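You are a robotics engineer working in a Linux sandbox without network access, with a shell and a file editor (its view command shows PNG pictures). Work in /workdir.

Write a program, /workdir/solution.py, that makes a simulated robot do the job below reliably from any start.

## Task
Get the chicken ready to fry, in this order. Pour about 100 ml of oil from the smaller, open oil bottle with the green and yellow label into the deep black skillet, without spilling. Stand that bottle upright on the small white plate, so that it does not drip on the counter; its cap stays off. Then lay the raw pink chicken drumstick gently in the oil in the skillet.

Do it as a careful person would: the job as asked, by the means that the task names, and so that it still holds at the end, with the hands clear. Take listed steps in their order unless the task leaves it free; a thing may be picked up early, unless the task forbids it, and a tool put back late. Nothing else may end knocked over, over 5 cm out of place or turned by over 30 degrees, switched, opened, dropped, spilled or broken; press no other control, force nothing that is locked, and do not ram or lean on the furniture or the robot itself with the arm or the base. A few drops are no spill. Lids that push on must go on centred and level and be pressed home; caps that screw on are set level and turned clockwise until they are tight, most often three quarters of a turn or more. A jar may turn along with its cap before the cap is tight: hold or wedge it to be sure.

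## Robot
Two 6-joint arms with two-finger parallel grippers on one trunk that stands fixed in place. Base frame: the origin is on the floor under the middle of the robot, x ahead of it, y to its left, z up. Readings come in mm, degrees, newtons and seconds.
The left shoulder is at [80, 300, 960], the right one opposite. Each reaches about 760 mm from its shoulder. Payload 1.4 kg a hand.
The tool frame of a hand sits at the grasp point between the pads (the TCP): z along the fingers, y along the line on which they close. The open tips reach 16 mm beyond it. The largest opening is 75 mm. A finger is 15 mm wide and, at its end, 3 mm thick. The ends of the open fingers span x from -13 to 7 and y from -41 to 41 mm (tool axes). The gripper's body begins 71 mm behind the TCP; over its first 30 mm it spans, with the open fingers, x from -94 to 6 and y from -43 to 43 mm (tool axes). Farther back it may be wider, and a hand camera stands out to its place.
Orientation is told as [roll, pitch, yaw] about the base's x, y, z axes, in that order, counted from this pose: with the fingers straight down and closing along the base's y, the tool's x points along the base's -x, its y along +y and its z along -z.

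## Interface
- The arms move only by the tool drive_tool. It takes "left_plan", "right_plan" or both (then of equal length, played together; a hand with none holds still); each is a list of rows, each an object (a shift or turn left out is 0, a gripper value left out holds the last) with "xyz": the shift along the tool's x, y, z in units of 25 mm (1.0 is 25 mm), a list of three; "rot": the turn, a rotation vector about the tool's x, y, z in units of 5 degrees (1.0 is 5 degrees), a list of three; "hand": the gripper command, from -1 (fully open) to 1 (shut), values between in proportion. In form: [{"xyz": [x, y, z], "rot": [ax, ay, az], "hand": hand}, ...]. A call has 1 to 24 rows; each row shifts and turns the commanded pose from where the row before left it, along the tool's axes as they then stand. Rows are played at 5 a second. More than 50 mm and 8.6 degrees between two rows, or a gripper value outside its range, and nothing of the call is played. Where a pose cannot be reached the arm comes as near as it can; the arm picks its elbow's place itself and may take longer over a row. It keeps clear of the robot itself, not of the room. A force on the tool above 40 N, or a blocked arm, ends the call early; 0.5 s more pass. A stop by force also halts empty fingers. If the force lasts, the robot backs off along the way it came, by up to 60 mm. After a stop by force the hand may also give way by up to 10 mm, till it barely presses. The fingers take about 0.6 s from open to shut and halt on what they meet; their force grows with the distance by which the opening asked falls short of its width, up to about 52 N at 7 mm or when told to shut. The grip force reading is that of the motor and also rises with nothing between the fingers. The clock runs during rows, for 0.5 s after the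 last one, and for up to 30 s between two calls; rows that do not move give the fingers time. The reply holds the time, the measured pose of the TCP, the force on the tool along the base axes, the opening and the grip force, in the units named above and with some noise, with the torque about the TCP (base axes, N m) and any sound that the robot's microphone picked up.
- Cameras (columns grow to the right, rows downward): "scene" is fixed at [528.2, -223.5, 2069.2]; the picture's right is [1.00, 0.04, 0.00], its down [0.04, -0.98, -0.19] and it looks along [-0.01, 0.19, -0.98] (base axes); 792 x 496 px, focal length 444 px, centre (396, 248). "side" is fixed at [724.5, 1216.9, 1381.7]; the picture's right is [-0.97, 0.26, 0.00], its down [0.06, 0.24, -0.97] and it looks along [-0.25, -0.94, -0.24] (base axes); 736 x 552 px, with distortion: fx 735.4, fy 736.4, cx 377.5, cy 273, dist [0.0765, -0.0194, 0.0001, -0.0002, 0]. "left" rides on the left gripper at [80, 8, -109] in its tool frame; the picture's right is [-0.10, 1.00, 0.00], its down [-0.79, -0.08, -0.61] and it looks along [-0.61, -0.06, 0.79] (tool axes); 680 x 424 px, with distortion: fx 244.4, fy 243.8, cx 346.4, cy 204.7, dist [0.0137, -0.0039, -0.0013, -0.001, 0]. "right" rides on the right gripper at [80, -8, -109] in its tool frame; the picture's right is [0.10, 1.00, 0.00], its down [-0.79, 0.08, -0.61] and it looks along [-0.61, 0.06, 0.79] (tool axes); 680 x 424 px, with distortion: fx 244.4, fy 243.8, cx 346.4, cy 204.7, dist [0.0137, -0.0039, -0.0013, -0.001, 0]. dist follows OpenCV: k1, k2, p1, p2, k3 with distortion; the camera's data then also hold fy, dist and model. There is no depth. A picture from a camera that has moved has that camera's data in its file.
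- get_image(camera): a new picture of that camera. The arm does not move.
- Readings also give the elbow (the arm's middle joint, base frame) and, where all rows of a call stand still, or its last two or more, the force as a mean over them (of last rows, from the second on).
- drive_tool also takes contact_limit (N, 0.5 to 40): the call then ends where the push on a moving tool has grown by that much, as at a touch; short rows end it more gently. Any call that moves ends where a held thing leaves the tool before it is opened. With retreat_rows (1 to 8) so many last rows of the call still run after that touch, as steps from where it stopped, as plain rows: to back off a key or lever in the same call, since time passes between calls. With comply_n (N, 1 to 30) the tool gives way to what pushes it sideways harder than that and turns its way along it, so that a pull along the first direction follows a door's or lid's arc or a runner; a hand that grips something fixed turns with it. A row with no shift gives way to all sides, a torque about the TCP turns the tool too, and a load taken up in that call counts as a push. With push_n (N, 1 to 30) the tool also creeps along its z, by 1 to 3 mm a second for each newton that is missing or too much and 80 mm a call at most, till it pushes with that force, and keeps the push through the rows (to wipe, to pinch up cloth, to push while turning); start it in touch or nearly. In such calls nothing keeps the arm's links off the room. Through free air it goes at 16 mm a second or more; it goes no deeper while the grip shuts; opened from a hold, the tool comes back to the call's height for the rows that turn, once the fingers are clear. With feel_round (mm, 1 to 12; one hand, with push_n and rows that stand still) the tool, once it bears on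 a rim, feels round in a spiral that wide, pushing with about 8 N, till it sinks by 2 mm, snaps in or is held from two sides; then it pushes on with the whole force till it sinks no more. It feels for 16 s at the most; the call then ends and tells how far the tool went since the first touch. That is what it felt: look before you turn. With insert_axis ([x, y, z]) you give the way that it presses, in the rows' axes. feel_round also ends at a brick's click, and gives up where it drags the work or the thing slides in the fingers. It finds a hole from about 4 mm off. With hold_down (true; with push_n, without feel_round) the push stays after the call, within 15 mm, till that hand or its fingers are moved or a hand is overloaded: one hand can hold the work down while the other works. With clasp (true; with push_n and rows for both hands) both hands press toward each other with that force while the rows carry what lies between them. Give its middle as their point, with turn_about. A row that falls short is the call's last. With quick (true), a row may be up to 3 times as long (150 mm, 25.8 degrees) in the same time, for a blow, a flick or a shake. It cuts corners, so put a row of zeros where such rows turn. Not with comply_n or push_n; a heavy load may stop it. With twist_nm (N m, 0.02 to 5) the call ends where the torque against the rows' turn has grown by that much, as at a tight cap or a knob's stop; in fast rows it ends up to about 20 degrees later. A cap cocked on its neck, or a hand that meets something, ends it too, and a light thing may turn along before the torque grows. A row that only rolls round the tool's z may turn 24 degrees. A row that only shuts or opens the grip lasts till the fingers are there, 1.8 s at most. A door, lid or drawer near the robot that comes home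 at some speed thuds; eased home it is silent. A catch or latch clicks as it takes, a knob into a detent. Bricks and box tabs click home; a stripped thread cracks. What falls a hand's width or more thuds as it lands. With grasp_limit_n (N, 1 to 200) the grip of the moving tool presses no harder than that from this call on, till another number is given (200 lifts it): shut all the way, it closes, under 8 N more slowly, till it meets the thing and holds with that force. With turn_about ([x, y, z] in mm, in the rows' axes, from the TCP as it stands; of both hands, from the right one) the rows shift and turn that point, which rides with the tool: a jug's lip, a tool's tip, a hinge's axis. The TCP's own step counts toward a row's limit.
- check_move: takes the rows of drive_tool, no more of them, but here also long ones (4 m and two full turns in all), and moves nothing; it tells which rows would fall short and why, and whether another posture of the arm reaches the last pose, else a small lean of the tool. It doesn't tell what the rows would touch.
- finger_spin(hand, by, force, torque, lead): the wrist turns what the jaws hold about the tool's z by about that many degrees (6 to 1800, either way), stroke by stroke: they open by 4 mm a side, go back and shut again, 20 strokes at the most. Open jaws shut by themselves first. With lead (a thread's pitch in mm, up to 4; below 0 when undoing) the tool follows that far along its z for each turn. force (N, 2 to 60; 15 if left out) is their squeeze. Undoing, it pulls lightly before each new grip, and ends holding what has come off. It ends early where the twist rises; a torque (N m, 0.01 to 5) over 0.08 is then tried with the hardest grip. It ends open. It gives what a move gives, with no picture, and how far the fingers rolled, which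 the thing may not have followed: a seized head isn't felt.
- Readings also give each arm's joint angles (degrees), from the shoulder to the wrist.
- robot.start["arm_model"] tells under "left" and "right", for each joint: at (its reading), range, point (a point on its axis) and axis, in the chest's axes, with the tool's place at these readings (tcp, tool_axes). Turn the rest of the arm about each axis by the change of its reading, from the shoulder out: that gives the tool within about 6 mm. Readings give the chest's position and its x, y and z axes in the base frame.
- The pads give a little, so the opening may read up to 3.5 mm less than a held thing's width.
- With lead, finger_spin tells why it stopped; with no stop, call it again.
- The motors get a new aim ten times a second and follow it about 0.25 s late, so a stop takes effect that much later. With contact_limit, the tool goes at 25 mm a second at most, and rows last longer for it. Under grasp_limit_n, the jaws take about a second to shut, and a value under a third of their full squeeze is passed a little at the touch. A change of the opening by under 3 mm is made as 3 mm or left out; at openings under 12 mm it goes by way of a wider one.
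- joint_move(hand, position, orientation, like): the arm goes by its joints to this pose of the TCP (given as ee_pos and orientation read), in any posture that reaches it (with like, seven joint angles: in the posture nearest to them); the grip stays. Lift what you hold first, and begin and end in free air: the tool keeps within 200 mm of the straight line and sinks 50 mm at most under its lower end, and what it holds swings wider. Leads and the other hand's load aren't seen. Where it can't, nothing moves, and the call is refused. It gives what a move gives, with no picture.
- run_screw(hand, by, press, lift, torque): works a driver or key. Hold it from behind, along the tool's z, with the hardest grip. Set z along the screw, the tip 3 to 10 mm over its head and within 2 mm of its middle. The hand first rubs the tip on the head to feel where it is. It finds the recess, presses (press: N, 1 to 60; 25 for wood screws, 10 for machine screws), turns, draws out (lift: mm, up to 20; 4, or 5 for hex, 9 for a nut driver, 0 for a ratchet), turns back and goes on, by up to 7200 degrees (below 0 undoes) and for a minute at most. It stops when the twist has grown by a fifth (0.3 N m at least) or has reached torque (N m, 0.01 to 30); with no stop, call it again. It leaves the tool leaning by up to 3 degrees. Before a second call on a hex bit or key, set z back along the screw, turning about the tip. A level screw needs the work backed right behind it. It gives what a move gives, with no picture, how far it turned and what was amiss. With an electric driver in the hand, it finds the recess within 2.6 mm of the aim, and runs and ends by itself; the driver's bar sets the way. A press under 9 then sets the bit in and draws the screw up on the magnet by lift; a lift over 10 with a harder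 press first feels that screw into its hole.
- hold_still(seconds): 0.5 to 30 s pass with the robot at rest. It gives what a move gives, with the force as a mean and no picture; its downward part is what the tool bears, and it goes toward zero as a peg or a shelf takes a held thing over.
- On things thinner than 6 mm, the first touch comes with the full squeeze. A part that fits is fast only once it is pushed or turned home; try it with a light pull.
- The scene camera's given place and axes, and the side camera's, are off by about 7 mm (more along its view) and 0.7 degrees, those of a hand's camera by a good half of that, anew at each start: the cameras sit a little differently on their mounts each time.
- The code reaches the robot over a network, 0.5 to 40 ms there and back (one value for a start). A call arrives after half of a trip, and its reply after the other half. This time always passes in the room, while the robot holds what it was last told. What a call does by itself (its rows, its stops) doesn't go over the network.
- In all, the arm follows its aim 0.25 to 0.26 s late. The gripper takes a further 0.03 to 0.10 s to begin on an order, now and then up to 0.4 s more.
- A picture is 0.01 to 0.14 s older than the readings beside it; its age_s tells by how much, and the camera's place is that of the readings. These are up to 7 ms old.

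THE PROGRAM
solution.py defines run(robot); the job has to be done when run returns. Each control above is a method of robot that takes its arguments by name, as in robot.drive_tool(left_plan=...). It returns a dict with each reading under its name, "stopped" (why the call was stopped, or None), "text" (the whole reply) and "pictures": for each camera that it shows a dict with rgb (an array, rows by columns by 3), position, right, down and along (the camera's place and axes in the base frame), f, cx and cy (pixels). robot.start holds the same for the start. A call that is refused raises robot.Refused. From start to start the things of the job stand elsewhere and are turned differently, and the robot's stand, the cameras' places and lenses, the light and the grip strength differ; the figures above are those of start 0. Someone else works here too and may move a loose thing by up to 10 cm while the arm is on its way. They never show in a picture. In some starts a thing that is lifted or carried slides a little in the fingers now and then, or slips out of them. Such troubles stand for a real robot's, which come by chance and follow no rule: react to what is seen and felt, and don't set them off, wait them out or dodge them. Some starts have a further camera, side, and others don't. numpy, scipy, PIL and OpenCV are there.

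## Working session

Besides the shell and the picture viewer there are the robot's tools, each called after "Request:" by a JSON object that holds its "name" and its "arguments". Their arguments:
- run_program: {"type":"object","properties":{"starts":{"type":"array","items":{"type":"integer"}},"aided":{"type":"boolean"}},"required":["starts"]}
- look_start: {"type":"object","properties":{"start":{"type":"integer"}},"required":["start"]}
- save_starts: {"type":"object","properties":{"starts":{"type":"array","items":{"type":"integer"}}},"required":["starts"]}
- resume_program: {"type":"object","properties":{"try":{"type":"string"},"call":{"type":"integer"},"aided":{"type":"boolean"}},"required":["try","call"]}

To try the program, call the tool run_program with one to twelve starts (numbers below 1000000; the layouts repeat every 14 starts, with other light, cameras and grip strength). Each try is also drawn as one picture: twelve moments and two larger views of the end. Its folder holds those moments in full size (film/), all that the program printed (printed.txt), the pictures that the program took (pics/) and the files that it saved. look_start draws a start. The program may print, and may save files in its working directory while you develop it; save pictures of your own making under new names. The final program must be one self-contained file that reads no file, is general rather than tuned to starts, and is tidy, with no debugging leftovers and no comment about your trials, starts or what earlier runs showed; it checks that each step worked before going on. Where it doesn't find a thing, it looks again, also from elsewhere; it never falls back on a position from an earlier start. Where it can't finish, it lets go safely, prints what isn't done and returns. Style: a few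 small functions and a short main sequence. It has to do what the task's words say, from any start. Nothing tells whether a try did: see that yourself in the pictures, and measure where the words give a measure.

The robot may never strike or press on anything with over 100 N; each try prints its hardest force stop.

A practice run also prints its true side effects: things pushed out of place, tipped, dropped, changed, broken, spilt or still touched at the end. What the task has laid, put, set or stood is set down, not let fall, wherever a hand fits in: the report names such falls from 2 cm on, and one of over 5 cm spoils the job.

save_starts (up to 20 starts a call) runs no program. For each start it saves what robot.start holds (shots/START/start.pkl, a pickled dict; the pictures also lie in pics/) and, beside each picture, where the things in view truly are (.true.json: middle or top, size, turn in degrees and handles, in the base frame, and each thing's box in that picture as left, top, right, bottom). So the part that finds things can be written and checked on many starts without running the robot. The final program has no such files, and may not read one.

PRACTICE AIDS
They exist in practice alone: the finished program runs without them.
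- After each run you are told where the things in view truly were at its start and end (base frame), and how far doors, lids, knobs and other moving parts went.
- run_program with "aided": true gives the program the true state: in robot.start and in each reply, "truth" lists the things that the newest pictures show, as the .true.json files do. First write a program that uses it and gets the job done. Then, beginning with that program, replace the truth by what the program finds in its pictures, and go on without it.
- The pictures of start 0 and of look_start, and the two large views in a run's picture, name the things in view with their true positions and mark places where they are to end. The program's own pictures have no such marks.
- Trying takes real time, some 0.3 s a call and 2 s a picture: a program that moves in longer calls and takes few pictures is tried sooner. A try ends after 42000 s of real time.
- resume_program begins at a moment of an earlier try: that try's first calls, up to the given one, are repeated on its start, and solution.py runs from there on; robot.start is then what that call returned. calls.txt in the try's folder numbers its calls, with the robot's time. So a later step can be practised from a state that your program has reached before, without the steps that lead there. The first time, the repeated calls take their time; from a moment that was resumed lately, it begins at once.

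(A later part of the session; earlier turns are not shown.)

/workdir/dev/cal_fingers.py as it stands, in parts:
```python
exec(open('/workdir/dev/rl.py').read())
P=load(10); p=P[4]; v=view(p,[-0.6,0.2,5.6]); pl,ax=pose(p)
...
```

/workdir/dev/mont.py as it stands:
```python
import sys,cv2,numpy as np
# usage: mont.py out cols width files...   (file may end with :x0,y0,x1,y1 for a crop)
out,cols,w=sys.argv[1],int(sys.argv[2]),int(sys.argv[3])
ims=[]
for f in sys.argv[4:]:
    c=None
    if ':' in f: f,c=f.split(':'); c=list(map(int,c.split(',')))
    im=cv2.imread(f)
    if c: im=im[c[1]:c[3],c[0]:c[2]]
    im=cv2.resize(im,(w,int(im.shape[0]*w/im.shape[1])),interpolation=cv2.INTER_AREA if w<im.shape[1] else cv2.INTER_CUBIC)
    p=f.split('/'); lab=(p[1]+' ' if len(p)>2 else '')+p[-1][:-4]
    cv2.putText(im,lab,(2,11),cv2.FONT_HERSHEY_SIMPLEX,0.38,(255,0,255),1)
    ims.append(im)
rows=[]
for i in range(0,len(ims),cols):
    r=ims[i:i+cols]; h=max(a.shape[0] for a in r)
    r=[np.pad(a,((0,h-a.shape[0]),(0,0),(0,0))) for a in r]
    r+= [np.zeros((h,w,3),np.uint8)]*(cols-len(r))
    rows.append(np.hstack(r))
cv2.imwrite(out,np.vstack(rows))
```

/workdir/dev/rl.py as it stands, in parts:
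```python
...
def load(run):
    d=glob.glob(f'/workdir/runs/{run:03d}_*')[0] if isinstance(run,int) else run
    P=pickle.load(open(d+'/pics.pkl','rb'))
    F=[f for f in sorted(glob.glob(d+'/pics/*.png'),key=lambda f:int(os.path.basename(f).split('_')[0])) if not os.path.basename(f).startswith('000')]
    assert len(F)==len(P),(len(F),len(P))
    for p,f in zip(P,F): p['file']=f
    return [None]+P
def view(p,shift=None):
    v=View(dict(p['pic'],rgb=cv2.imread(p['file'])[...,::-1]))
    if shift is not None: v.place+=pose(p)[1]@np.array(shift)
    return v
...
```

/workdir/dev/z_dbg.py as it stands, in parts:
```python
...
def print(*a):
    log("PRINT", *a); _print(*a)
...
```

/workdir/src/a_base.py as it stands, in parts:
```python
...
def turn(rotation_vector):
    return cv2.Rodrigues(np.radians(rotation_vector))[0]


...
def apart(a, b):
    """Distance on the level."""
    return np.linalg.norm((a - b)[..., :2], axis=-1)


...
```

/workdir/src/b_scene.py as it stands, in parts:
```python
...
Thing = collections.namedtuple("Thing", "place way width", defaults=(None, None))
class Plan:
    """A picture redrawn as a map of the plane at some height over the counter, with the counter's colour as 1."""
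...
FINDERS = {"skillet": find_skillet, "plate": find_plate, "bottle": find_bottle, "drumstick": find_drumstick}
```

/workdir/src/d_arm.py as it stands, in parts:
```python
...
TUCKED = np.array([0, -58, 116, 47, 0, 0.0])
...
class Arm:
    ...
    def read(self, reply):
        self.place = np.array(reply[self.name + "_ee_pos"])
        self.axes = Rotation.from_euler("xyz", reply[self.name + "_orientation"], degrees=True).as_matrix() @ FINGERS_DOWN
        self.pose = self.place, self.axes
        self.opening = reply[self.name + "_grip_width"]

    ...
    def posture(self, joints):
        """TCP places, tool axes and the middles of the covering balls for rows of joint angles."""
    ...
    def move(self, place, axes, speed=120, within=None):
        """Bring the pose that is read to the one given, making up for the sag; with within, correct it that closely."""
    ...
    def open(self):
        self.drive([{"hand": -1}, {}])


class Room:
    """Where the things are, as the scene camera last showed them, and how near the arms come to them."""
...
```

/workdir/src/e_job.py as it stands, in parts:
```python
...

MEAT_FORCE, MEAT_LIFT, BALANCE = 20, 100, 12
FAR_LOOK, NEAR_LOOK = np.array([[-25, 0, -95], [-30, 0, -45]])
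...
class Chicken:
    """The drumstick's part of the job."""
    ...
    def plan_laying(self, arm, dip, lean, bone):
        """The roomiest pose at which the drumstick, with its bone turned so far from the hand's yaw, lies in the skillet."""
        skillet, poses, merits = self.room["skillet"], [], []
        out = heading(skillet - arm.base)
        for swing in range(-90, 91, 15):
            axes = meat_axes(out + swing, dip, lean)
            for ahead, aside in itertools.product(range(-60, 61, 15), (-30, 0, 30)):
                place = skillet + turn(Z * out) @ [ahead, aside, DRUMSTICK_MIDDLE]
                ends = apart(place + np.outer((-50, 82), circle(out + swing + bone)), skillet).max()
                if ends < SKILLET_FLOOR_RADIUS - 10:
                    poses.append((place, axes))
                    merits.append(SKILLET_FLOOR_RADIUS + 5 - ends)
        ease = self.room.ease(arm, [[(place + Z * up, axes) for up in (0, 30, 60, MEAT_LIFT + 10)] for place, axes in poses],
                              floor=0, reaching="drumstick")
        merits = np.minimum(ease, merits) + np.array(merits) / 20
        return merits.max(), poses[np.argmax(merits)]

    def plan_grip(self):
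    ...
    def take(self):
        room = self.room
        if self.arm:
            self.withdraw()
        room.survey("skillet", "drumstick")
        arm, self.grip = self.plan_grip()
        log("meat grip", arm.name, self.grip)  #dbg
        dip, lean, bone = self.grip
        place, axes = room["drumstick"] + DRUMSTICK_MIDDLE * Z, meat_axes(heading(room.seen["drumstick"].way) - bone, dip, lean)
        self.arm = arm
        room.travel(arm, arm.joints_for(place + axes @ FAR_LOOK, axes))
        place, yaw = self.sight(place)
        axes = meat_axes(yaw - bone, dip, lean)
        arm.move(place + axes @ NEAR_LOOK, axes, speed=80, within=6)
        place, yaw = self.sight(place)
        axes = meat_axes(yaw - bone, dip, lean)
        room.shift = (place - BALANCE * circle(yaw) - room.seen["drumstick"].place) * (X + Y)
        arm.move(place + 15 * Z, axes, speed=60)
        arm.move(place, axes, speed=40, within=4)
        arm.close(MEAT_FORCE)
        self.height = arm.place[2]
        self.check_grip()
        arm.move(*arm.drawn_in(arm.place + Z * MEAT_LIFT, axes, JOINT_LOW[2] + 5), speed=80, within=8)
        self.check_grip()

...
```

```bash
cd /workdir && for s in 10 12 11; do echo == $s; grep -v "PRINT\|watch" runs/014_start$s/log.txt | cut -c1-140; done; python3 dev/mont.py /tmp/m.png 5 330 $(for s in 10 12 11; do for f in $(ls runs/014_start$s/pics/*t.png | grep -v /000); do echo $f:200,0,480,280; done; done)
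```

```text
== 10
  15.8 p1 meat grip left (50 -12 0)
  19.9 p2 camera 93.3 [3.1 1.9 -0.6]
  19.9 p2 meat met 75.5 [3.4 -0.4 -5.0]
  19.9 p2 sight [509.7 339.6 915.0] 7.2 56.3 [499.3 341.5 944.8] [502.8 341.1 939.8] [468.3 358.6 1025.3]
  21.8 p3 meat met 73.5 [3.2 0.4 -4.1]
  21.8 p3 sight [506.9 335.7 915.0] 6.1 55.7 [500.3 336.7 943.7] [503.5 337.2 939.5] [504.4 355.5 991.4]
  31.4 p3 grip 46.4 [518.2 340.8 941.7]
  35.8 p4 REPLY stopped in row 4 (left hand): the held thing left the tool; the commanded pose is now the measured one stopped in row 4 (lef
  41.1 p5 meat grip left (50 0 0)
  45.0 p6 meat met 75.5 [-4.5 1.7 -0.5]
  45.0 p6 sight [492.8 355.3 915.0] -11.7 52.8 [493.6 355.1 937.5] [489.0 356.8 937.0] [446.0 364.6 1028.6]
  47.0 p7 meat met 71.4 [-2.1 1.0 -2.3]
  47.0 p7 sight [494.6 350.4 915.0] -12.1 54.3 [491.4 351.5 939.1] [489.3 352.5 936.8] [492.5 356.1 990.0]
  53.7 p7 grip 46.0 [502.9 349.7 937.3]
  57.4 p8 grip 45.2 [501.6 350.4 1034.8]
  68.9 p10 down [3.6 -2.2 5.8] [0.0 0.0 -4.0]
  81.2 p11 drumstick off centre [-48.2 22.1 0.0]
== 12
  12.6 p1 meat grip right (60 24 0)
  17.6 p2 camera 98.3 [-0.1 2.1 -3.2]
  17.6 p2 meat met 71.4 [-3.3 4.3 -4.9]
  17.6 p2 sight [622.8 -195.8 915.0] -37.9 60.3 [601.2 -187.1 954.7] [597.9 -182.8 949.7] [556.6 -186.4 1027.4]
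  19.4 p3 meat met 59.2 [-1.9 3.6 -5.6]
  19.4 p3 sight [601.0 -191.6 915.0] -38.3 54.3 [598.1 -190.6 952.2] [596.1 -187.1 946.5] [594.7 -208.5 998.3]
  30.1 p3 grip 40.9 [612.6 -193.7 953.0]
  34.7 p4 grip 40.9 [593.1 -197.9 1051.0]
  45.6 p6 down [3.6 -1.5 5.1] [0.0 0.0 -4.0]
  56.2 p7 drumstick off centre [-7.5 62.9 0.0]
== 11
  12.8 p1 meat grip left (60 0 0)
  17.3 p2 camera 95.0 [3.9 -6.6 -1.3]
  17.3 p2 meat met 71.4 [-5.4 -5.9 0.1]
  17.3 p2 sight [189.4 621.9 915.0] 47.6 55.3 [184.8 615.7 944.2] [179.5 609.8 944.3] [164.9 570.7 1031.1]
  19.5 p3 meat met 61.2 [-5.9 -5.7 1.3]
  19.5 p3 sight [182.0 611.1 915.0] 47.1 50.9 [185.4 614.6 939.7] [179.5 608.9 941.0] [185.2 620.5 999.2]
  28.6 p3 grip 46.0 [188.3 625.0 943.9]
  32.5 p4 grip 46.0 [189.2 623.1 1038.7]
  43.0 p6 down [-0.6 -0.3 -1.2] [-0.0 0.0 -4.0]
  52.9 p7 drumstick off centre [-37.4 -37.5 0.0]
```

View /tmp/m.png

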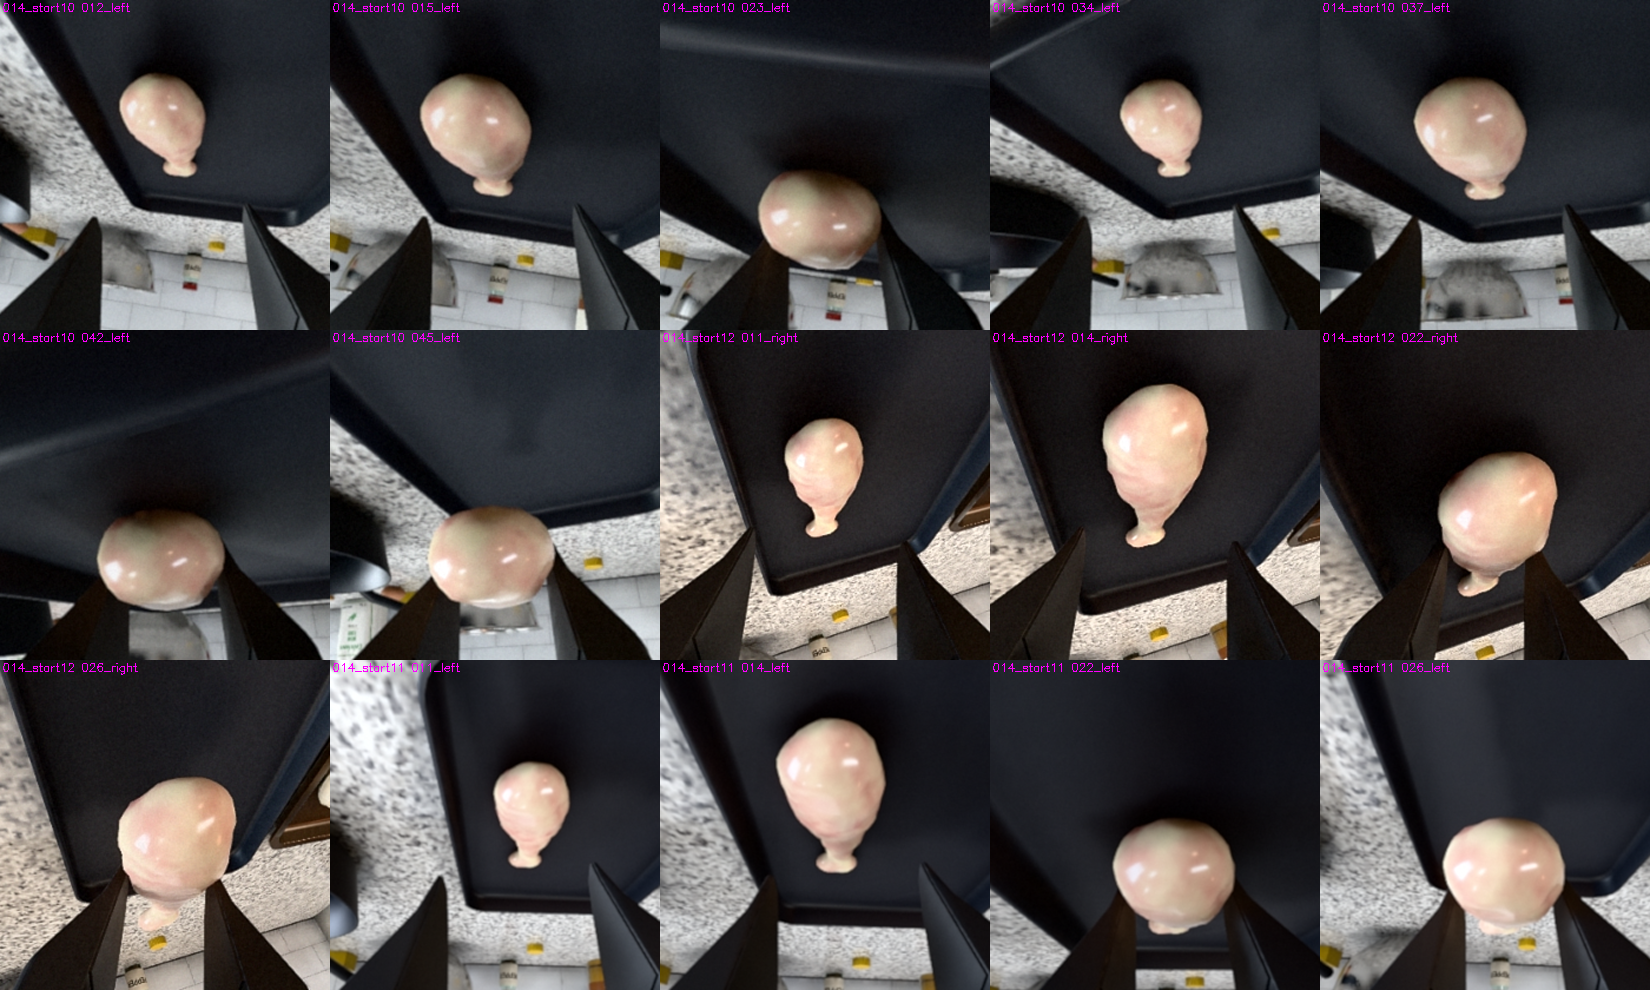

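```bash
cd /workdir && python3 - <<'E'
p='src/e_job.py'; s=open(p).read()
s=s.replace("MEAT_FORCE, MEAT_LIFT, BALANCE = 20,","MEAT_FORCE, MEAT_LIFT, BALANCE = 12,")
s=s.replace("for up in (0, 30, 60, MEAT_LIFT + 10)]","for up in (0, 25, 50, 75)]")
s=s.replace("""        arm.move(place + 15 * Z, axes, speed=60)
        arm.move(place, axes, speed=40, within=4)""","""        place = place + Z * (2 + abs(lean) / 4)
        arm.move(place + 14 * Z, axes, speed=60, within=5)
        arm.move(place, axes, speed=40)""")
open(p,'w').write(s)
E
cat > dev/mc_meat.py <<'E'
exec(open('/workdir/dev/rl.py').read())
def put(a,p,R): a.place,a.axes=p,R; a.pose=a.aim=(p,R)
for s in map(int,sys.argv[1:]):
    room=Room(types.SimpleNamespace(start=pickle.load(open(f'/workdir/shots/{s}/start.pkl','rb'))))
    for a in room.arms:
        p,R,_=a.posture((TUCKED+np.eye(6)[0]*10*a.side)[None]); put(a,p[0],R[0])
    room.seen['bottle']=room.seen['plate']; d=room.seen['drumstick']; c=Chicken(room); t=time.time()
    for name,pl in (('home',d.place),('far',d.place+d.way*90),('left',d.place+np.cross(Z,d.way)*100),('pan',room['skillet'])):
        print(s,name,end=': ')
        for yaw in range(0,360,30):
            w=turn(Z*yaw)@d.way; room.seen['drumstick']=Thing(pl+23*(d.way-w),w)
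            try: a,g=c.plan_grip(); print('%s%s:%.0f'%(a.name[0],','.join(map(str,g)),c.plan_laying(a,*g)[0]),end=' ')
            except Unfinished: print('--',end=' ')
        print()
    print('%.1f s each'%((time.time()-t)/48))
E
(timeout 500 python3 dev/mc_meat.py 0 11 > /tmp/o1 &  timeout 500 python3 dev/mc_meat.py 13 12 > /tmp/o2; wait; cat /tmp/o1 /tmp/o2)
```

```text
0 home: l55,0,0:25 l55,0,0:25 l50,-12,0:24 l65,-24,0:20 l55,12,180:7 l50,0,180:6 l50,0,180:6 l50,0,180:6 l55,-12,180:7 l65,24,0:20 l50,12,0:24 l55,0,0:25 
0 far: l50,0,0:25 l50,0,0:25 l50,-12,0:24 -- l65,24,180:11 l50,12,180:6 l50,0,180:6 l50,-12,180:6 l65,-24,180:11 -- l65,24,0:20 l50,12,0:24 
0 left: l55,0,0:25 l55,0,0:25 l50,0,0:25 l65,-24,0:20 l65,24,180:11 l50,0,180:6 l50,0,180:6 l50,0,180:6 l50,0,180:6 l65,-24,180:11 l65,24,0:20 l50,0,0:25 
0 pan: -- -- -- -- -- -- -- -- -- -- -- -- 
0.2 s each
11 home: l65,0,0:29 l65,0,0:29 l55,0,0:25 l90,24,180:33 l90,24,180:33 l65,12,180:29 l65,0,180:29 l65,0,180:29 l60,0,180:26 l90,-24,180:33 l90,-24,180:33 l50,0,0:25 
11 far: l60,0,0:29 l60,0,0:29 l65,-12,0:29 l90,-24,0:41 l90,24,180:33 l65,12,180:29 l60,0,180:26 l60,0,180:26 l65,-12,180:29 l90,-24,180:33 l90,24,0:41 l55,0,0:25 
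11 left: l60,0,0:29 l65,0,0:29 l60,0,0:29 l65,-12,0:29 l90,24,180:33 l60,12,180:26 l60,0,180:26 l65,0,180:29 l60,0,180:26 l65,-12,180:29 l90,-24,180:33 l60,12,0:28 
11 pan: l65,0,0:29 l80,-24,0:38 l90,-24,0:41 l85,24,180:33 l65,12,180:29 l65,0,180:29 l65,-12,180:29 l65,-12,180:29 l90,24,0:41 l85,24,0:42 l70,12,0:31 l65,0,0:29 
0.1 s each
13 home: l45,-12,0:13 l45,12,0:13 l45,-12,0:13 -- -- -- -- -- -- -- l45,12,0:13 l45,-12,0:13 
13 far: l45,24,0:15 l45,-24,0:15 -- -- -- -- -- -- -- -- -- l45,24,0:15 
13 left: l45,-12,0:13 l45,12,0:13 l45,-12,0:13 l45,-24,0:15 -- -- -- -- -- -- l45,24,0:15 l45,12,0:13 
13 pan: -- -- -- -- -- -- -- -- -- -- -- -- 
0.2 s each
12 home: r60,24,0:24 r50,12,0:24 r50,0,0:25 r60,-24,0:24 r60,-24,0:24 -- r60,24,180:23 r50,12,180:16 r45,0,180:11 r50,-12,180:16 r55,-24,180:19 -- 
12 far: r45,24,0:15 r45,24,0:15 r45,-24,0:15 -- -- -- -- -- -- -- -- -- 
12 left: -- -- -- -- -- -- -- -- -- -- -- -- 
12 pan: r65,0,0:29 r65,0,0:29 r70,-12,0:30 r90,-24,0:39 r90,-24,0:39 r65,12,180:29 r65,12,180:29 r65,-12,180:29 r65,-12,180:29 r85,-24,180:33 r90,24,0:39 r80,24,0:38 
0.1 s each
```

```bash
cd /workdir && cat > /tmp/a.py <<'E'
exec(open('/workdir/dev/rl.py').read())
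S=[]
def peak(self,score,least):
    d=apart(self.points,NEAR); S.append('%.2f/%.2f'%(score[d<12].max(),score[(d>20)&(d<140)].max())); return None
for r in sorted(glob.glob('/workdir/runs/013_*'))+['/workdir/runs/010_start1']:
    P=load(r); I=[i for i in range(1,len(P)) if P[i]['camera']=='scene']; pk=Plan.peak
    for n in ('skillet','plate'):
        Plan.peak=pk; NEAR=FINDERS[n](view(P[I[0]])).place; Plan.peak=peak; S.clear()
        for i in I: FINDERS[n](view(P[i]),NEAR)
        print(r[-7:],n[:2],*S[:11])
    Plan.peak=pk
E
python3 /tmp/a.py; grep -h "watch bottle" runs/013*/log.txt | awk '{printf "%s ",$5}'; for s in 0 4 8 10 11 12 13; do L=runs/013_start$s/log.txt; echo; echo -n "$s: "; grep " fill " $L | sed 's/[()]//g' | awk '{printf "%.0f/%.0f ",$4,$5}'; echo -n " | "; grep " held " $L | sed 's/[][()]//g' | awk '{printf "%.0f ",$4}' | tr ' ' '\n' | uniq | tr '\n' ' '; done
```

```text
_start0 sk 0.78/0.25 0.78/0.25 0.78/0.25 0.71/0.26 0.81/0.24 0.80/0.25 0.80/0.24 0.80/0.24 0.80/0.25 0.80/0.25 0.80/0.25
_start0 pl 0.75/0.20 0.75/0.20 0.75/0.20 0.74/0.20 0.39/0.15 0.69/0.20 0.69/0.20 0.69/0.20 0.69/0.20 0.69/0.20 0.69/0.20
start10 sk 0.66/0.25 0.67/0.25 0.67/0.25 0.64/0.25 0.76/0.24 0.75/0.24 0.74/0.24 0.53/0.17 0.69/0.23
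start10 pl 0.87/0.23 0.87/0.23 0.87/0.22 0.87/0.22 0.45/0.20 0.82/0.19 0.82/0.19 0.82/0.20 0.82/0.19
start11 sk 0.76/0.25 0.65/0.31 0.69/0.34 0.48/0.31 0.70/0.27 0.70/0.27 0.70/0.28 0.69/0.28 0.71/0.27 0.71/0.28 0.70/0.27
start11 pl 0.89/0.15 0.89/0.14 0.89/0.16 0.89/0.16 0.19/0.19 0.66/0.17 0.66/0.17 0.66/0.17 0.66/0.16 0.66/0.17 0.66/0.18
start12 sk 0.81/0.21 0.81/0.21 0.81/0.21 0.68/0.24 0.83/0.19 0.82/0.20 0.82/0.20
start12 pl 0.86/0.18 0.86/0.18 0.86/0.19 0.86/0.19 0.54/0.11 0.77/0.16 0.77/0.16
start13 sk 0.58/0.29 0.58/0.29 0.58/0.29 0.59/0.30 0.60/0.29 0.56/0.27 0.72/0.28 0.71/0.28 0.71/0.28 0.57/0.24 0.67/0.28
start13 pl 0.86/0.22 0.86/0.23 0.86/0.22 0.86/0.22 0.86/0.22 0.86/0.21 0.64/0.15 0.81/0.19 0.81/0.19 0.81/0.17 0.81/0.19
_start2 sk 0.72/0.22 0.72/0.22 0.73/0.22
_start2 pl 0.88/0.18 0.88/0.17 0.87/0.18
_start4 sk 0.67/0.29 0.67/0.30 0.68/0.31 0.68/0.32 0.66/0.36 0.69/0.27 0.80/0.27 0.78/0.27 0.78/0.27 0.69/0.31 0.76/0.28
_start4 pl 0.90/0.16 0.90/0.17 0.90/0.22 0.90/0.19 0.90/0.19 0.90/0.18 0.65/0.15 0.85/0.15 0.85/0.15 0.85/0.15 0.85/0.15
_start8 sk 0.65/0.26 0.65/0.27 0.65/0.27 0.65/0.27 0.58/0.28 0.75/0.26 0.75/0.27 0.75/0.26 0.71/0.24 0.76/0.26
_start8 pl 0.92/0.19 0.92/0.17 0.92/0.19 0.91/0.17 0.92/0.17 0.47/0.11 0.87/0.12 0.87/0.12 0.87/0.12 0.87/0.12
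_start1 sk 0.88/0.17 0.88/0.17 0.88/0.17 0.76/0.20 0.87/0.17 0.87/0.17 0.87/0.17 0.66/0.13 0.87/0.18
_start1 pl 0.65/0.15 0.63/0.15 0.62/0.21 0.61/0.16 0.41/0.12 0.54/0.11 0.54/0.11 0.54/0.11 0.54/0.12
[-1.0 [-1.0 [0.5 [0.5 [-1.0 [-1.0 [0.5 [0.5 [0.5 [0.5 [0.5 [0.5 [0.5 [0.5 [-1.0 [-1.0 [-1.0 [-1.0 [0.5 [0.5 [0.5 
0: 327/-18 335/-16 344/-14 354/-12 360/-11 359/-9 371/-3 377/2 377/4 373/4 372/5 371/5 368/4 370/6 371/7 366/8 361/7 357/7 358/7 364/9 339/7 341/8 343/10 332/9 319/7 321/9 313/8 305/8 298/8 295/10 285/10 276/9 272/9 267/9 262/10 252/9 248/9 235/-8 238/-9 240/-9  | -2 -1 -2 -1 -2 -1 -2 -1 -2 
4: 311/-29 326/-23 345/-17 338/-12 339/-10 332/-10 344/-1 340/3 334/3 336/4 324/4 326/5 323/5 315/5 308/4 304/5 294/6 287/6 282/5 275/7 267/6 261/6 258/7 246/6 243/6 233/-12 236/-11 235/-9  | 0 -0 0 -0 0 -0 0 -0 0 -0 0 -0 0 -0 
8: 293/-39 300/-30 296/-20 288/-12 285/-10 287/-10 285/-3 289/6 280/3 282/4 281/4 277/5 276/7 271/6 264/5 262/5 250/7 246/7 238/5 231/5 226/6 220/6 218/6 209/6 213/6 207/8 197/7 191/6 180/-9 182/-9 173/-10  | -2 
10: 345/-20 356/-17 362/-14 378/-13 381/-12 411/-12 394/-3 400/2 399/2 404/5 403/6 401/5 393/7 387/6 384/6 378/6 379/7 375/7 362/6 362/7 355/8 349/8 348/8 330/8 329/7 322/8 320/8 313/9 308/8 310/9 293/11 276/9 272/9 262/-9 267/-10 269/-9  | 2 1 2 4 0 
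11: 290/-32 283/-25 258/-15 262/-12 261/-10 253/-4 237/2 212/2 185/2 174/-16 167/-13 168/-9 168/-9  | -3 -2 -8 
12: 346/-32 345/-23 318/-13 320/-11 320/-11 322/-1 321/3 315/1 314/6 300/4 296/4 289/7 277/4 265/4 256/4 253/4 246/4 239/6 226/5 218/-12 216/-12 220/-8  | 5 4 7 8 7 8 7 8 
13: 344/-16 360/-14 363/-12 364/-12 367/-6 381/-2 378/3 387/5 383/5 377/5 376/7 373/6 368/6 363/6 365/8 356/8 352/7 340/6 335/6 330/6 322/6 317/7 316/7 308/7 298/7 288/7 291/8 274/9 275/8 258/7 254/-10 255/-10 255/-10  | -2 -1 -2 -1 -2 -1 -2 
```

```bash
cd /workdir && ls && wc -l src/*.py && cat dev/build.sh
```

```text
__pycache__
dev
pics
runs
shots
solution.py
src
start0
   99 src/a_base.py
  117 src/b_scene.py
  153 src/c_close.py
  261 src/d_arm.py
  385 src/e_job.py
 1015 total
#!/bin/bash
# build.sh [final]
cd /workdir
if [ "$1" = final ]; then cat src/*.py | grep -v '#dbg' > solution.py; else cat src/*.py dev/z_dbg.py > solution.py; fi
python3 -m py_compile solution.py && wc -l solution.py
```

```bash
cd /workdir && cat src/a_base.py src/b_scene.py
```

```text
"""Pour 100 ml of oil into the skillet, stand the bottle on the plate, lay the drumstick in the oil.

Lengths are in mm and angles in degrees. A pose is a pair (position, 3 x 3 axes).
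"""
import collections
import itertools

import cv2
import numpy as np
from scipy import ndimage, optimize
from scipy.spatial.transform import Rotation

X, Y, Z = np.eye(3)
FINGERS_DOWN = np.diag([-1.0, 1.0, -1.0])

OIL_ML = 100
COUNTER_Z = 915
SKILLET_RADIUS, SKILLET_FLOOR_RADIUS, SKILLET_HEIGHT, SKILLET_FLOOR = 135, 114, 67, 5
PLATE_RADIUS, PLATE_HEIGHT, PLATE_FLOOR = 100, 20, 8
DRUMSTICK_LENGTH, DRUMSTICK_WIDTH, DRUMSTICK_MIDDLE = 128, 53, 23
DRUMSTICK_WIDTHS = (32, 49, 52, 46, 35, 23, 21, 26)
MEAT_RADII = np.array([34, 26.5, 19])
BOTTLE_RADIUS, BOTTLE_HEIGHT = 35, 233
LABEL_FOOT, GREEN_TOP, LABEL_TOP, RING_HEIGHT, RING_RADIUS = 45, 66, 130, 214, 16
BOTTLE_BORE = (2, 6, 150, 160, 177, 205, 233), (29, 33.2, 33.2, 32, 26, 13.2, 13)
FINGER_EDGES = np.array([[(-15.8, 39.6, 15.3), (-46.6, 41, -20.6)], [(-0.4, 43.1, 26.6), (1.1, 46.6, 3)],
                         [(1.6, 46, -2.4), (1.5, 57.5, -31.8)]])


class Unfinished(Exception):
    """The job cannot be carried on."""


    """A step went amiss and has to be begun anew."""


# ---------------------------------------------------------------- geometry

def unit(v):
    return v / np.linalg.norm(v, axis=-1, keepdims=True)


def turn(rotation_vector):
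    return cv2.Rodrigues(np.radians(rotation_vector))[0]


def turn_vector(axes):
    return Rotation.from_matrix(axes).as_rotvec(degrees=True)


def heading(v):
    return np.degrees(np.arctan2(v[1], v[0]))


def circle(degrees):
    a = np.radians(degrees)
    return np.stack([np.cos(a), np.sin(a), np.zeros_like(a)], axis=-1)


def apart(a, b):
    """Distance on the level."""
    return np.linalg.norm((a - b)[..., :2], axis=-1)


def hand_axes(yaw, dip):
    """Tool axes with the fingers heading at yaw, pointing down by dip and closing on the level."""
    return turn(Z * yaw) @ turn(Y * (dip - 90)) @ FINGERS_DOWN


class View:
    """A picture together with its camera."""

    def __init__(self, picture):
        self.rgb = picture["rgb"].astype(np.float32)
        self.place = np.array(picture["position"], float)
        self.axes = np.array([picture["right"], picture["down"], picture["along"]], float).T
        self.focal = np.array([picture["f"], picture.get("fy", picture["f"])])
        self.centre = np.array([picture["cx"], picture["cy"]]) - 0.5
        self.dist = np.array(picture.get("dist", np.zeros(5)), float)

    def project(self, points):
        v = (points - self.place) @ self.axes
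        x, y = np.moveaxis(np.clip(v[..., :2] / np.maximum(v[..., 2:], 1), -2, 2), -1, 0)
        k1, k2, p1, p2, k3 = self.dist
        r = np.minimum(x * x + y * y, 3)
        gain = 1 + r * (k1 + r * (k2 + r * k3))
        bent = [x * gain + 2 * p1 * x * y + p2 * (r + 2 * x * x), y * gain + 2 * p2 * x * y + p1 * (r + 2 * y * y)]
        return np.stack(bent, axis=-1) * self.focal + self.centre

    def rays(self, pixels):
        flat = cv2.undistortPoints(((pixels - self.centre) / self.focal)[:, None], np.eye(3), self.dist)[:, 0]
        return unit(np.c_[flat, np.ones(len(flat))] @ self.axes.T)

    def colours(self, pixels):
        """Colours at a rows x columns x 2 array of pixels; NaN outside the picture."""
        return cv2.remap(self.rgb, pixels.astype(np.float32), None, cv2.INTER_LINEAR, borderValue=(np.nan,) * 3)


# ---------------------------------------------------------------- finding things from above

Thing = collections.namedtuple("Thing", "place way width", defaults=(None, None))


class Plan:
    """A picture redrawn as a map of the plane at some height over the counter, with the counter's colour as 1."""

    def __init__(self, view, height, near, cell=2.5):
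        middle, half = ((450, 0), (550, 950)) if near is None else (near, (280, 280))
        xs, ys = (np.arange(m - h, m + h, cell) for m, h in zip(middle, half))
        self.cell = cell
        self.points = np.stack(np.broadcast_arrays(xs[:, None], ys, COUNTER_Z), axis=-1)
        self.rgb = np.nan_to_num(view.colours(view.project(self.points + Z * height))) / counter_colour(view)
        self.grey = self.rgb.mean(axis=2)

    def ring_mean(self, values, inner, outer, component=None):
        """Mean of the values over a ring round each cell, weighted by a component of the outward direction if asked."""
        steps = np.arange(-(outer // self.cell), outer // self.cell + 1) * self.cell
        offsets = np.meshgrid(steps, steps, indexing="ij")
        radius = np.hypot(*offsets)
        ring = (radius >= inner) & (radius <= outer)
        kernel = ring / ring.sum() * (1 if component is None else offsets[component] / np.maximum(radius, 1))
        return cv2.filter2D(values.astype(np.float32), -1, kernel, borderType=cv2.BORDER_CONSTANT)

    def outline(self, values, radius, slope):
        """How much of the circle round each cell is an edge where the values rise outward, from -1 to 1."""
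        rise = np.gradient(cv2.GaussianBlur(values, (0, 0), 0.8), self.cell)
        size = np.hypot(*rise) + slope
        return sum(self.ring_mean(rise[i] / size, radius - self.cell, radius + self.cell, i) for i in (0, 1))

    def peak(self, score, least):
        best = np.unravel_index(np.argmax(score), score.shape)
        return Thing(self.points[best]) if score[best] >= least else None


def roughness(grey, size):
    mean = cv2.blur(grey, (size, size))
    return np.sqrt(np.maximum(cv2.blur(grey * grey, (size, size)) - mean * mean, 0))


def counter_colour(view):
    """Mean colour of the speckled counter, which takes out the camera's gain and colour cast."""
    speckle = cv2.erode(roughness(view.rgb.mean(axis=2), 5), np.ones((15, 15), np.uint8))
    return np.median(cv2.blur(view.rgb, (9, 9))[speckle >= np.percentile(speckle, 90)], axis=0)


def find_skillet(view, near=None):
    """Middle of the black disc of the skillet's size."""
    plan = Plan(view, SKILLET_HEIGHT, near)
    wall = plan.ring_mean(plan.grey < 0.4, SKILLET_RADIUS - 15, SKILLET_RADIUS - 3)
    shade = cv2.GaussianBlur(np.minimum(plan.grey, 0.6), (0, 0), 2)
    skillet = plan.peak(wall * plan.outline(shade, SKILLET_RADIUS, 0.005), 0.42)
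    return skillet and Thing(skillet.place, find_handle(view, skillet.place))


def find_handle(view, skillet):
    """Direction of the skillet's handle: a dark bar with a lighter ground on both sides."""
    ways = circle(np.arange(0, 360, 1.0))
    bars = skillet + Z * 76 + ways[:, None] * np.arange(170, 310, 5)[:, None]
    middle, one_side, other_side = (view.colours(view.project(bars + np.cross(Z, ways)[:, None] * shift)).mean(axis=2)
                                    for shift in (0, -22, 22))
    contrast = np.log((np.minimum(one_side, other_side) + 10) / (middle + 10))
    return ways[np.argmax(ndimage.uniform_filter1d(np.nan_to_num(contrast).mean(axis=1), 4, mode="wrap"))]


def find_plate(view, near=None):
    """Middle of the smooth white disc of the small plate's size."""
    plan = Plan(view, PLATE_HEIGHT, near)
    cream = cv2.blur(plan.grey - plan.rgb[..., 2], (5, 5))
    china = (plan.grey > 0.9) & (roughness(plan.grey, 5) < 0.04) & (cream < 0.05 * plan.grey)
    inside = plan.ring_mean(china, 45, PLATE_RADIUS - 10)
    return plan.peak(np.sqrt(np.abs(inside)) * plan.outline(-plan.grey, PLATE_RADIUS - 1, 0.005), 0.36)


def find_bottle(view, near=None, lifted=0):
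    """The point of the counter under the open bottle's yellow neck ring."""
    plan = Plan(view, RING_HEIGHT + lifted, near, cell=1.5)
    light = plan.rgb[..., :2].min(axis=2)
    yellow = np.clip(light - plan.rgb[..., 2], 0, 1)
    ridge = sum(sign * plan.outline(yellow + light / 2, RING_RADIUS - 2.5 * sign, 0.02) for sign in (1, -1)) / 2
    return plan.peak(ridge * plan.ring_mean(yellow > 0.2, RING_RADIUS - 1.5, RING_RADIUS + 1.5), 0.33)


def drumstick_fit(points, cell):
    """How badly a patch fits the drumstick's outline; the middle of its meat, the way to its bone and its width."""
    middle = points.mean(axis=0)
    way = np.linalg.svd(points - middle, full_matrices=False)[2][0]
    way = way if (((points - middle) @ way) ** 3).sum() > 0 else -way
    along = (points - middle) @ way
    widths = np.histogram(along, len(DRUMSTICK_WIDTHS))[0] * cell ** 2 * len(DRUMSTICK_WIDTHS) / np.ptp(along)
    scale = widths.sum() / sum(DRUMSTICK_WIDTHS)
    misfit = (np.abs(np.log((widths / scale + 1) / DRUMSTICK_WIDTHS)).mean() * 2
              + abs(np.log(np.ptp(along) / DRUMSTICK_LENGTH)) + abs(np.log(scale)) / 2)
    return misfit, Thing(middle - 15 * way, way, np.ptp(points @ np.cross(Z, way)))


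def find_drumstick(view, near=None):
    """The patch, light on a dark ground or else pink, that is most like a drumstick."""
    plan = Plan(view, DRUMSTICK_MIDDLE, near, cell=2 if near is None else 1)
    red, green, blue = np.moveaxis(cv2.GaussianBlur(plan.rgb, (0, 0), 1.5 / plan.cell), 2, 0)
    light = [(red > level) & (red > 0.85 * blue) for level in (0.4, 0.7)]
    pink = [(red > 0.35) & (red > ratio * green) & (red > ratio * blue) for ratio in (1.06, 1.12)]
    fits = [(0.35 if near is None else 0.5, None)]
    for mask in light + pink:
        labels, _ = ndimage.label(ndimage.binary_opening(mask, iterations=round(3 / plan.cell)))
        for label, box in enumerate(ndimage.find_objects(labels), 1):
            if 80 < max(labels[box].shape) * plan.cell < 170:
                patch = ndimage.binary_fill_holes(labels[box] == label)
                if green[box][patch].mean() < 1.45 * blue[box][patch].mean():
                    fits.append(drumstick_fit(plan.points[box][patch], plan.cell))
    return min(fits, key=lambda fit: fit[0])[1]


FINDERS = {"skillet": find_skillet, "plate": find_plate, "bottle": find_bottle, "drumstick": find_drumstick}
```

```bash
cd /workdir && cat src/c_close.py
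```

```text
# ---------------------------------------------------------------- measuring with a hand camera

# Millilitres of oil, the height of their surface over the bottle's lip, and the slope that this surface seems to have.
Fill = collections.namedtuple("Fill", "ml head skew")


def fit_edges(view, edges, spread, reaches):
    """Fit the parameters of a model whose edges(parameters) are points on its edges and points just further along them.

    The parameters start at zero and are expected within their spread. Also gives the share of edges that were met.
    """
    fitted = np.zeros(len(spread))
    for reach in reaches:
        on, further = map(view.project, edges(fitted))
        across, steps = unit(further - on)[:, ::-1] * (1, -1), np.arange(-reach - 2, reach + 2.1, 0.25)
        strips = np.sqrt(view.colours(on[:, None] + across[:, None] * steps[:, None]))
        rise = ndimage.gaussian_filter1d(strips, 3, axis=1, order=1, mode="nearest")
        strength = np.nan_to_num(np.linalg.norm(rise - 0.6 * rise.mean(axis=2, keepdims=True), axis=2))
        best = np.argmax(strength * np.exp(-(steps / (1.3 * reach)) ** 4), axis=1)
        clear = strength[np.arange(len(best)), best] > 0.035
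        seen = on + across * steps[best, None]

        def misses(parameters):
            return np.r_[((view.project(edges(parameters)[0]) - seen) * across).sum(axis=1)[clear], parameters / spread / 2]

        fit = optimize.least_squares(misses, fitted, loss="cauchy", f_scale=reach / 4)
        fitted = fit.x
    return fitted, (np.abs(fit.fun[:clear.sum()]) < 1).sum() / len(clear)


def camera_shift(view, pose):
    """How far the hand camera sits from its given place, in tool axes, judged by the open fingers; None if unclear."""
    lines = np.array([np.linspace(*edge, 11) * (1, side, 1) for edge in FINGER_EDGES for side in (-1, 1)])
    outline = np.array([np.vstack(lines[:, :-1]), np.vstack(lines[:, 1:])])

    def fit(guess):
        shift, met = fit_edges(view, lambda shift: pose[0] + (outline - guess - shift) @ pose[1].T, np.full(3, 4.0), (12, 5, 2))
        return met, guess + shift

    met, shift = max((fit(np.array([up, aside, up])) for up in (-4, 0, 4) for aside in (-5, 0, 5)), key=lambda fit: fit[0])
    log("camera", met * 100, shift)  #dbg
    return shift if met > 0.6 else None


def guess_bottle(view, expected, axis):
    """Places that the bottle's foot may have: the expected one, and others from its green band, of which glare may hide a side."""
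    yield expected
    red, green, blue = np.moveaxis(cv2.GaussianBlur(view.rgb, (0, 0), 1), 2, 0)
    labels, _ = ndimage.label(ndimage.binary_closing(green > 1.15 * np.maximum(red, blue) + 6, iterations=3))
    level = unit(np.cross(axis, expected - view.place))
    ahead, far = np.cross(level, axis), np.linalg.norm(np.cross(axis, expected - view.place))
    for label in 1 + np.flatnonzero(np.bincount(labels.ravel())[1:] > 300):
        rays = view.rays(np.argwhere(labels == label)[:, ::-1])
        low, high = np.percentile(np.arctan2(rays @ level, rays @ ahead), (0.5, 99.5))
        rise = np.tan(np.arcsin(np.percentile(rays @ axis, (15, 85)))).mean()
        half = np.arcsin(BOTTLE_RADIUS / far)
        for one, other in ((low, high), (low, low + 2 * half), (high - 2 * half, high)):
            middle, distance = (one + other) / 2, BOTTLE_RADIUS / np.sin((other - one) / 2 + 1e-6)
            foot = (view.place + distance * (np.cos(middle) * ahead + np.sin(middle) * level)
                    + axis * (rise * (distance - 0.85 * BOTTLE_RADIUS) - (LABEL_FOOT + GREEN_TOP) / 2))
            if np.linalg.norm(foot - expected) < 150:
                yield foot


def fit_bottle(view, guess, axis, sides_up_to, squash):
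    """Share of the label's edges that were met, and the bottle's foot and axis."""
    def placed(change):
        leaning = turn(change[3:]) @ axis
        return guess + change[:3] + GREEN_TOP * (axis - leaning), leaning

    def edges(change):
        foot, up = placed(change)
        side = np.cross(up, view.place - foot)
        frame = np.array([np.cross(unit(side), up), unit(side) * squash, up])
        grazing = np.degrees(np.arccos(min(1, BOTTLE_RADIUS / np.linalg.norm(side))))
        flank = np.array(list(itertools.product((-grazing, grazing), np.arange(LABEL_FOOT + 2, sides_up_to - 2, 2))))
        arcs = np.array(list(itertools.product(np.arange(-54, 55, 4), (LABEL_FOOT, GREEN_TOP, LABEL_TOP))))
        angle, height = np.vstack([flank, arcs]).T
        on = BOTTLE_RADIUS * circle(angle) + np.outer(height, Z)
        along = np.vstack([np.tile(Z, (len(flank), 1)), circle(arcs[:, 0] + 90)])
        return foot + on @ frame, foot + (on + along) @ frame

    change, met = fit_edges(view, edges, np.array([20, 20, 20, 5, 5, 5.0]), (12, 6, 3, 2))
    return met, placed(change)


def measure_bottle(view, expected, axis, sides_up_to=LABEL_TOP, squash=1):
    """Foot and axis of the bottle from the edges of its green and yellow label, or None."""
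    best = 0.55, None
    for guess in guess_bottle(view, expected, axis):
        best = max(best, fit_bottle(view, guess, axis, sides_up_to, squash), key=lambda fit: fit[0])
        if best[0] > 0.8:
            break
    log("met", best[0] * 100)  #dbg
    return best[1]


def bore(height):
    """Inner radius of the bottle."""
    return np.interp(height, *BOTTLE_BORE)


def oil_volume(level_at):
    """Millilitres in the tilted bottle under a surface that lies level_at(height) above its axis."""
    heights = np.arange(BOTTLE_BORE[0][0] + 0.5, BOTTLE_HEIGHT)
    radius = bore(heights)
    share = np.clip(level_at(heights) / radius, -1, 1)
    return (radius ** 2 * (np.pi - np.arccos(share) + share * np.sqrt(1 - share ** 2))).sum() / 1000


def measure_oil(view, foot, axis, skew):
    """What the tilted bottle holds, or None. Skew is the slope that the camera's error is expected to give the oil line.

    The line shows on the near wall on both sides of the label; the camera has to be lower than that line.
    """
    up = unit(Z - axis[2] * axis)
    near = np.cross(axis, up) * np.sign(np.cross(axis, up) @ (view.place - foot))
    heights, levels = np.r_[10:LABEL_FOOT - 2, LABEL_TOP + 3:170][:, None], np.arange(-29, 29, 0.1)
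    depth = np.sqrt(np.maximum(bore(heights) ** 2 - levels ** 2, 0))
    wall = foot + heights[..., None] * axis + levels[:, None] * up + depth[..., None] * near
    red, green, blue = np.moveaxis(view.colours(view.project(wall)), 2, 0)
    amber = np.clip((red + green - 2 * blue) / (red + green + 15), 0, 0.6)
    edge = np.nan_to_num(-ndimage.gaussian_filter1d(amber, 7, axis=1, order=1, mode="nearest"))
    shown = np.isfinite(amber[:, len(levels) // 2])
    skews = np.arange(-8, 8, 0.05)
    slopes = np.tan(np.radians(skews) - np.arcsin(axis[2]))
    score = sum(np.interp(levels + slopes[:, None] * (height - 100), levels, row, 0, 0)
                for height, row in zip(heights[shown], edge[shown])) / max(shown.sum(), 15)
    score = score * (1 + 0.05 / (1 + (skews[:, None] - skew) ** 2))
    line, level = np.unravel_index(np.argmax(score), score.shape)
    log("oil line", score.max() * 1000, heights[shown][[0, -1]], levels[level])  #dbg
    if score.max() < 0.008:
        return None
    surface = np.poly1d([slopes[line], levels[level] - 100 * slopes[line]])
    return Fill(oil_volume(surface), surface(BOTTLE_HEIGHT) + bore(BOTTLE_HEIGHT), skews[line])


def measure_meat(view, guess, yaw):
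    """Middle of the drumstick's egg-shaped meat from its outline, leaving out the side toward the bone, or None."""
    frame = turn(Z * yaw) * MEAT_RADII

    def edges(change):
        eye = np.linalg.solve(frame, view.place - guess - change)
        side = unit(np.cross(eye, X))
        ring = circle(np.arange(60, 306, 5)) @ [np.cross(side, unit(eye)), side, eye]
        outline = guess + change + (eye / (eye @ eye) + ring * np.sqrt(abs(1 - 1 / (eye @ eye)))) @ frame.T
        return outline[:-1], outline[1:]

    change, met = fit_edges(view, edges, np.full(3, 20.0), (16, 8, 4, 3))
    log("meat met", met * 100, change)  #dbg
    return guess + change if met > 0.5 else None
```

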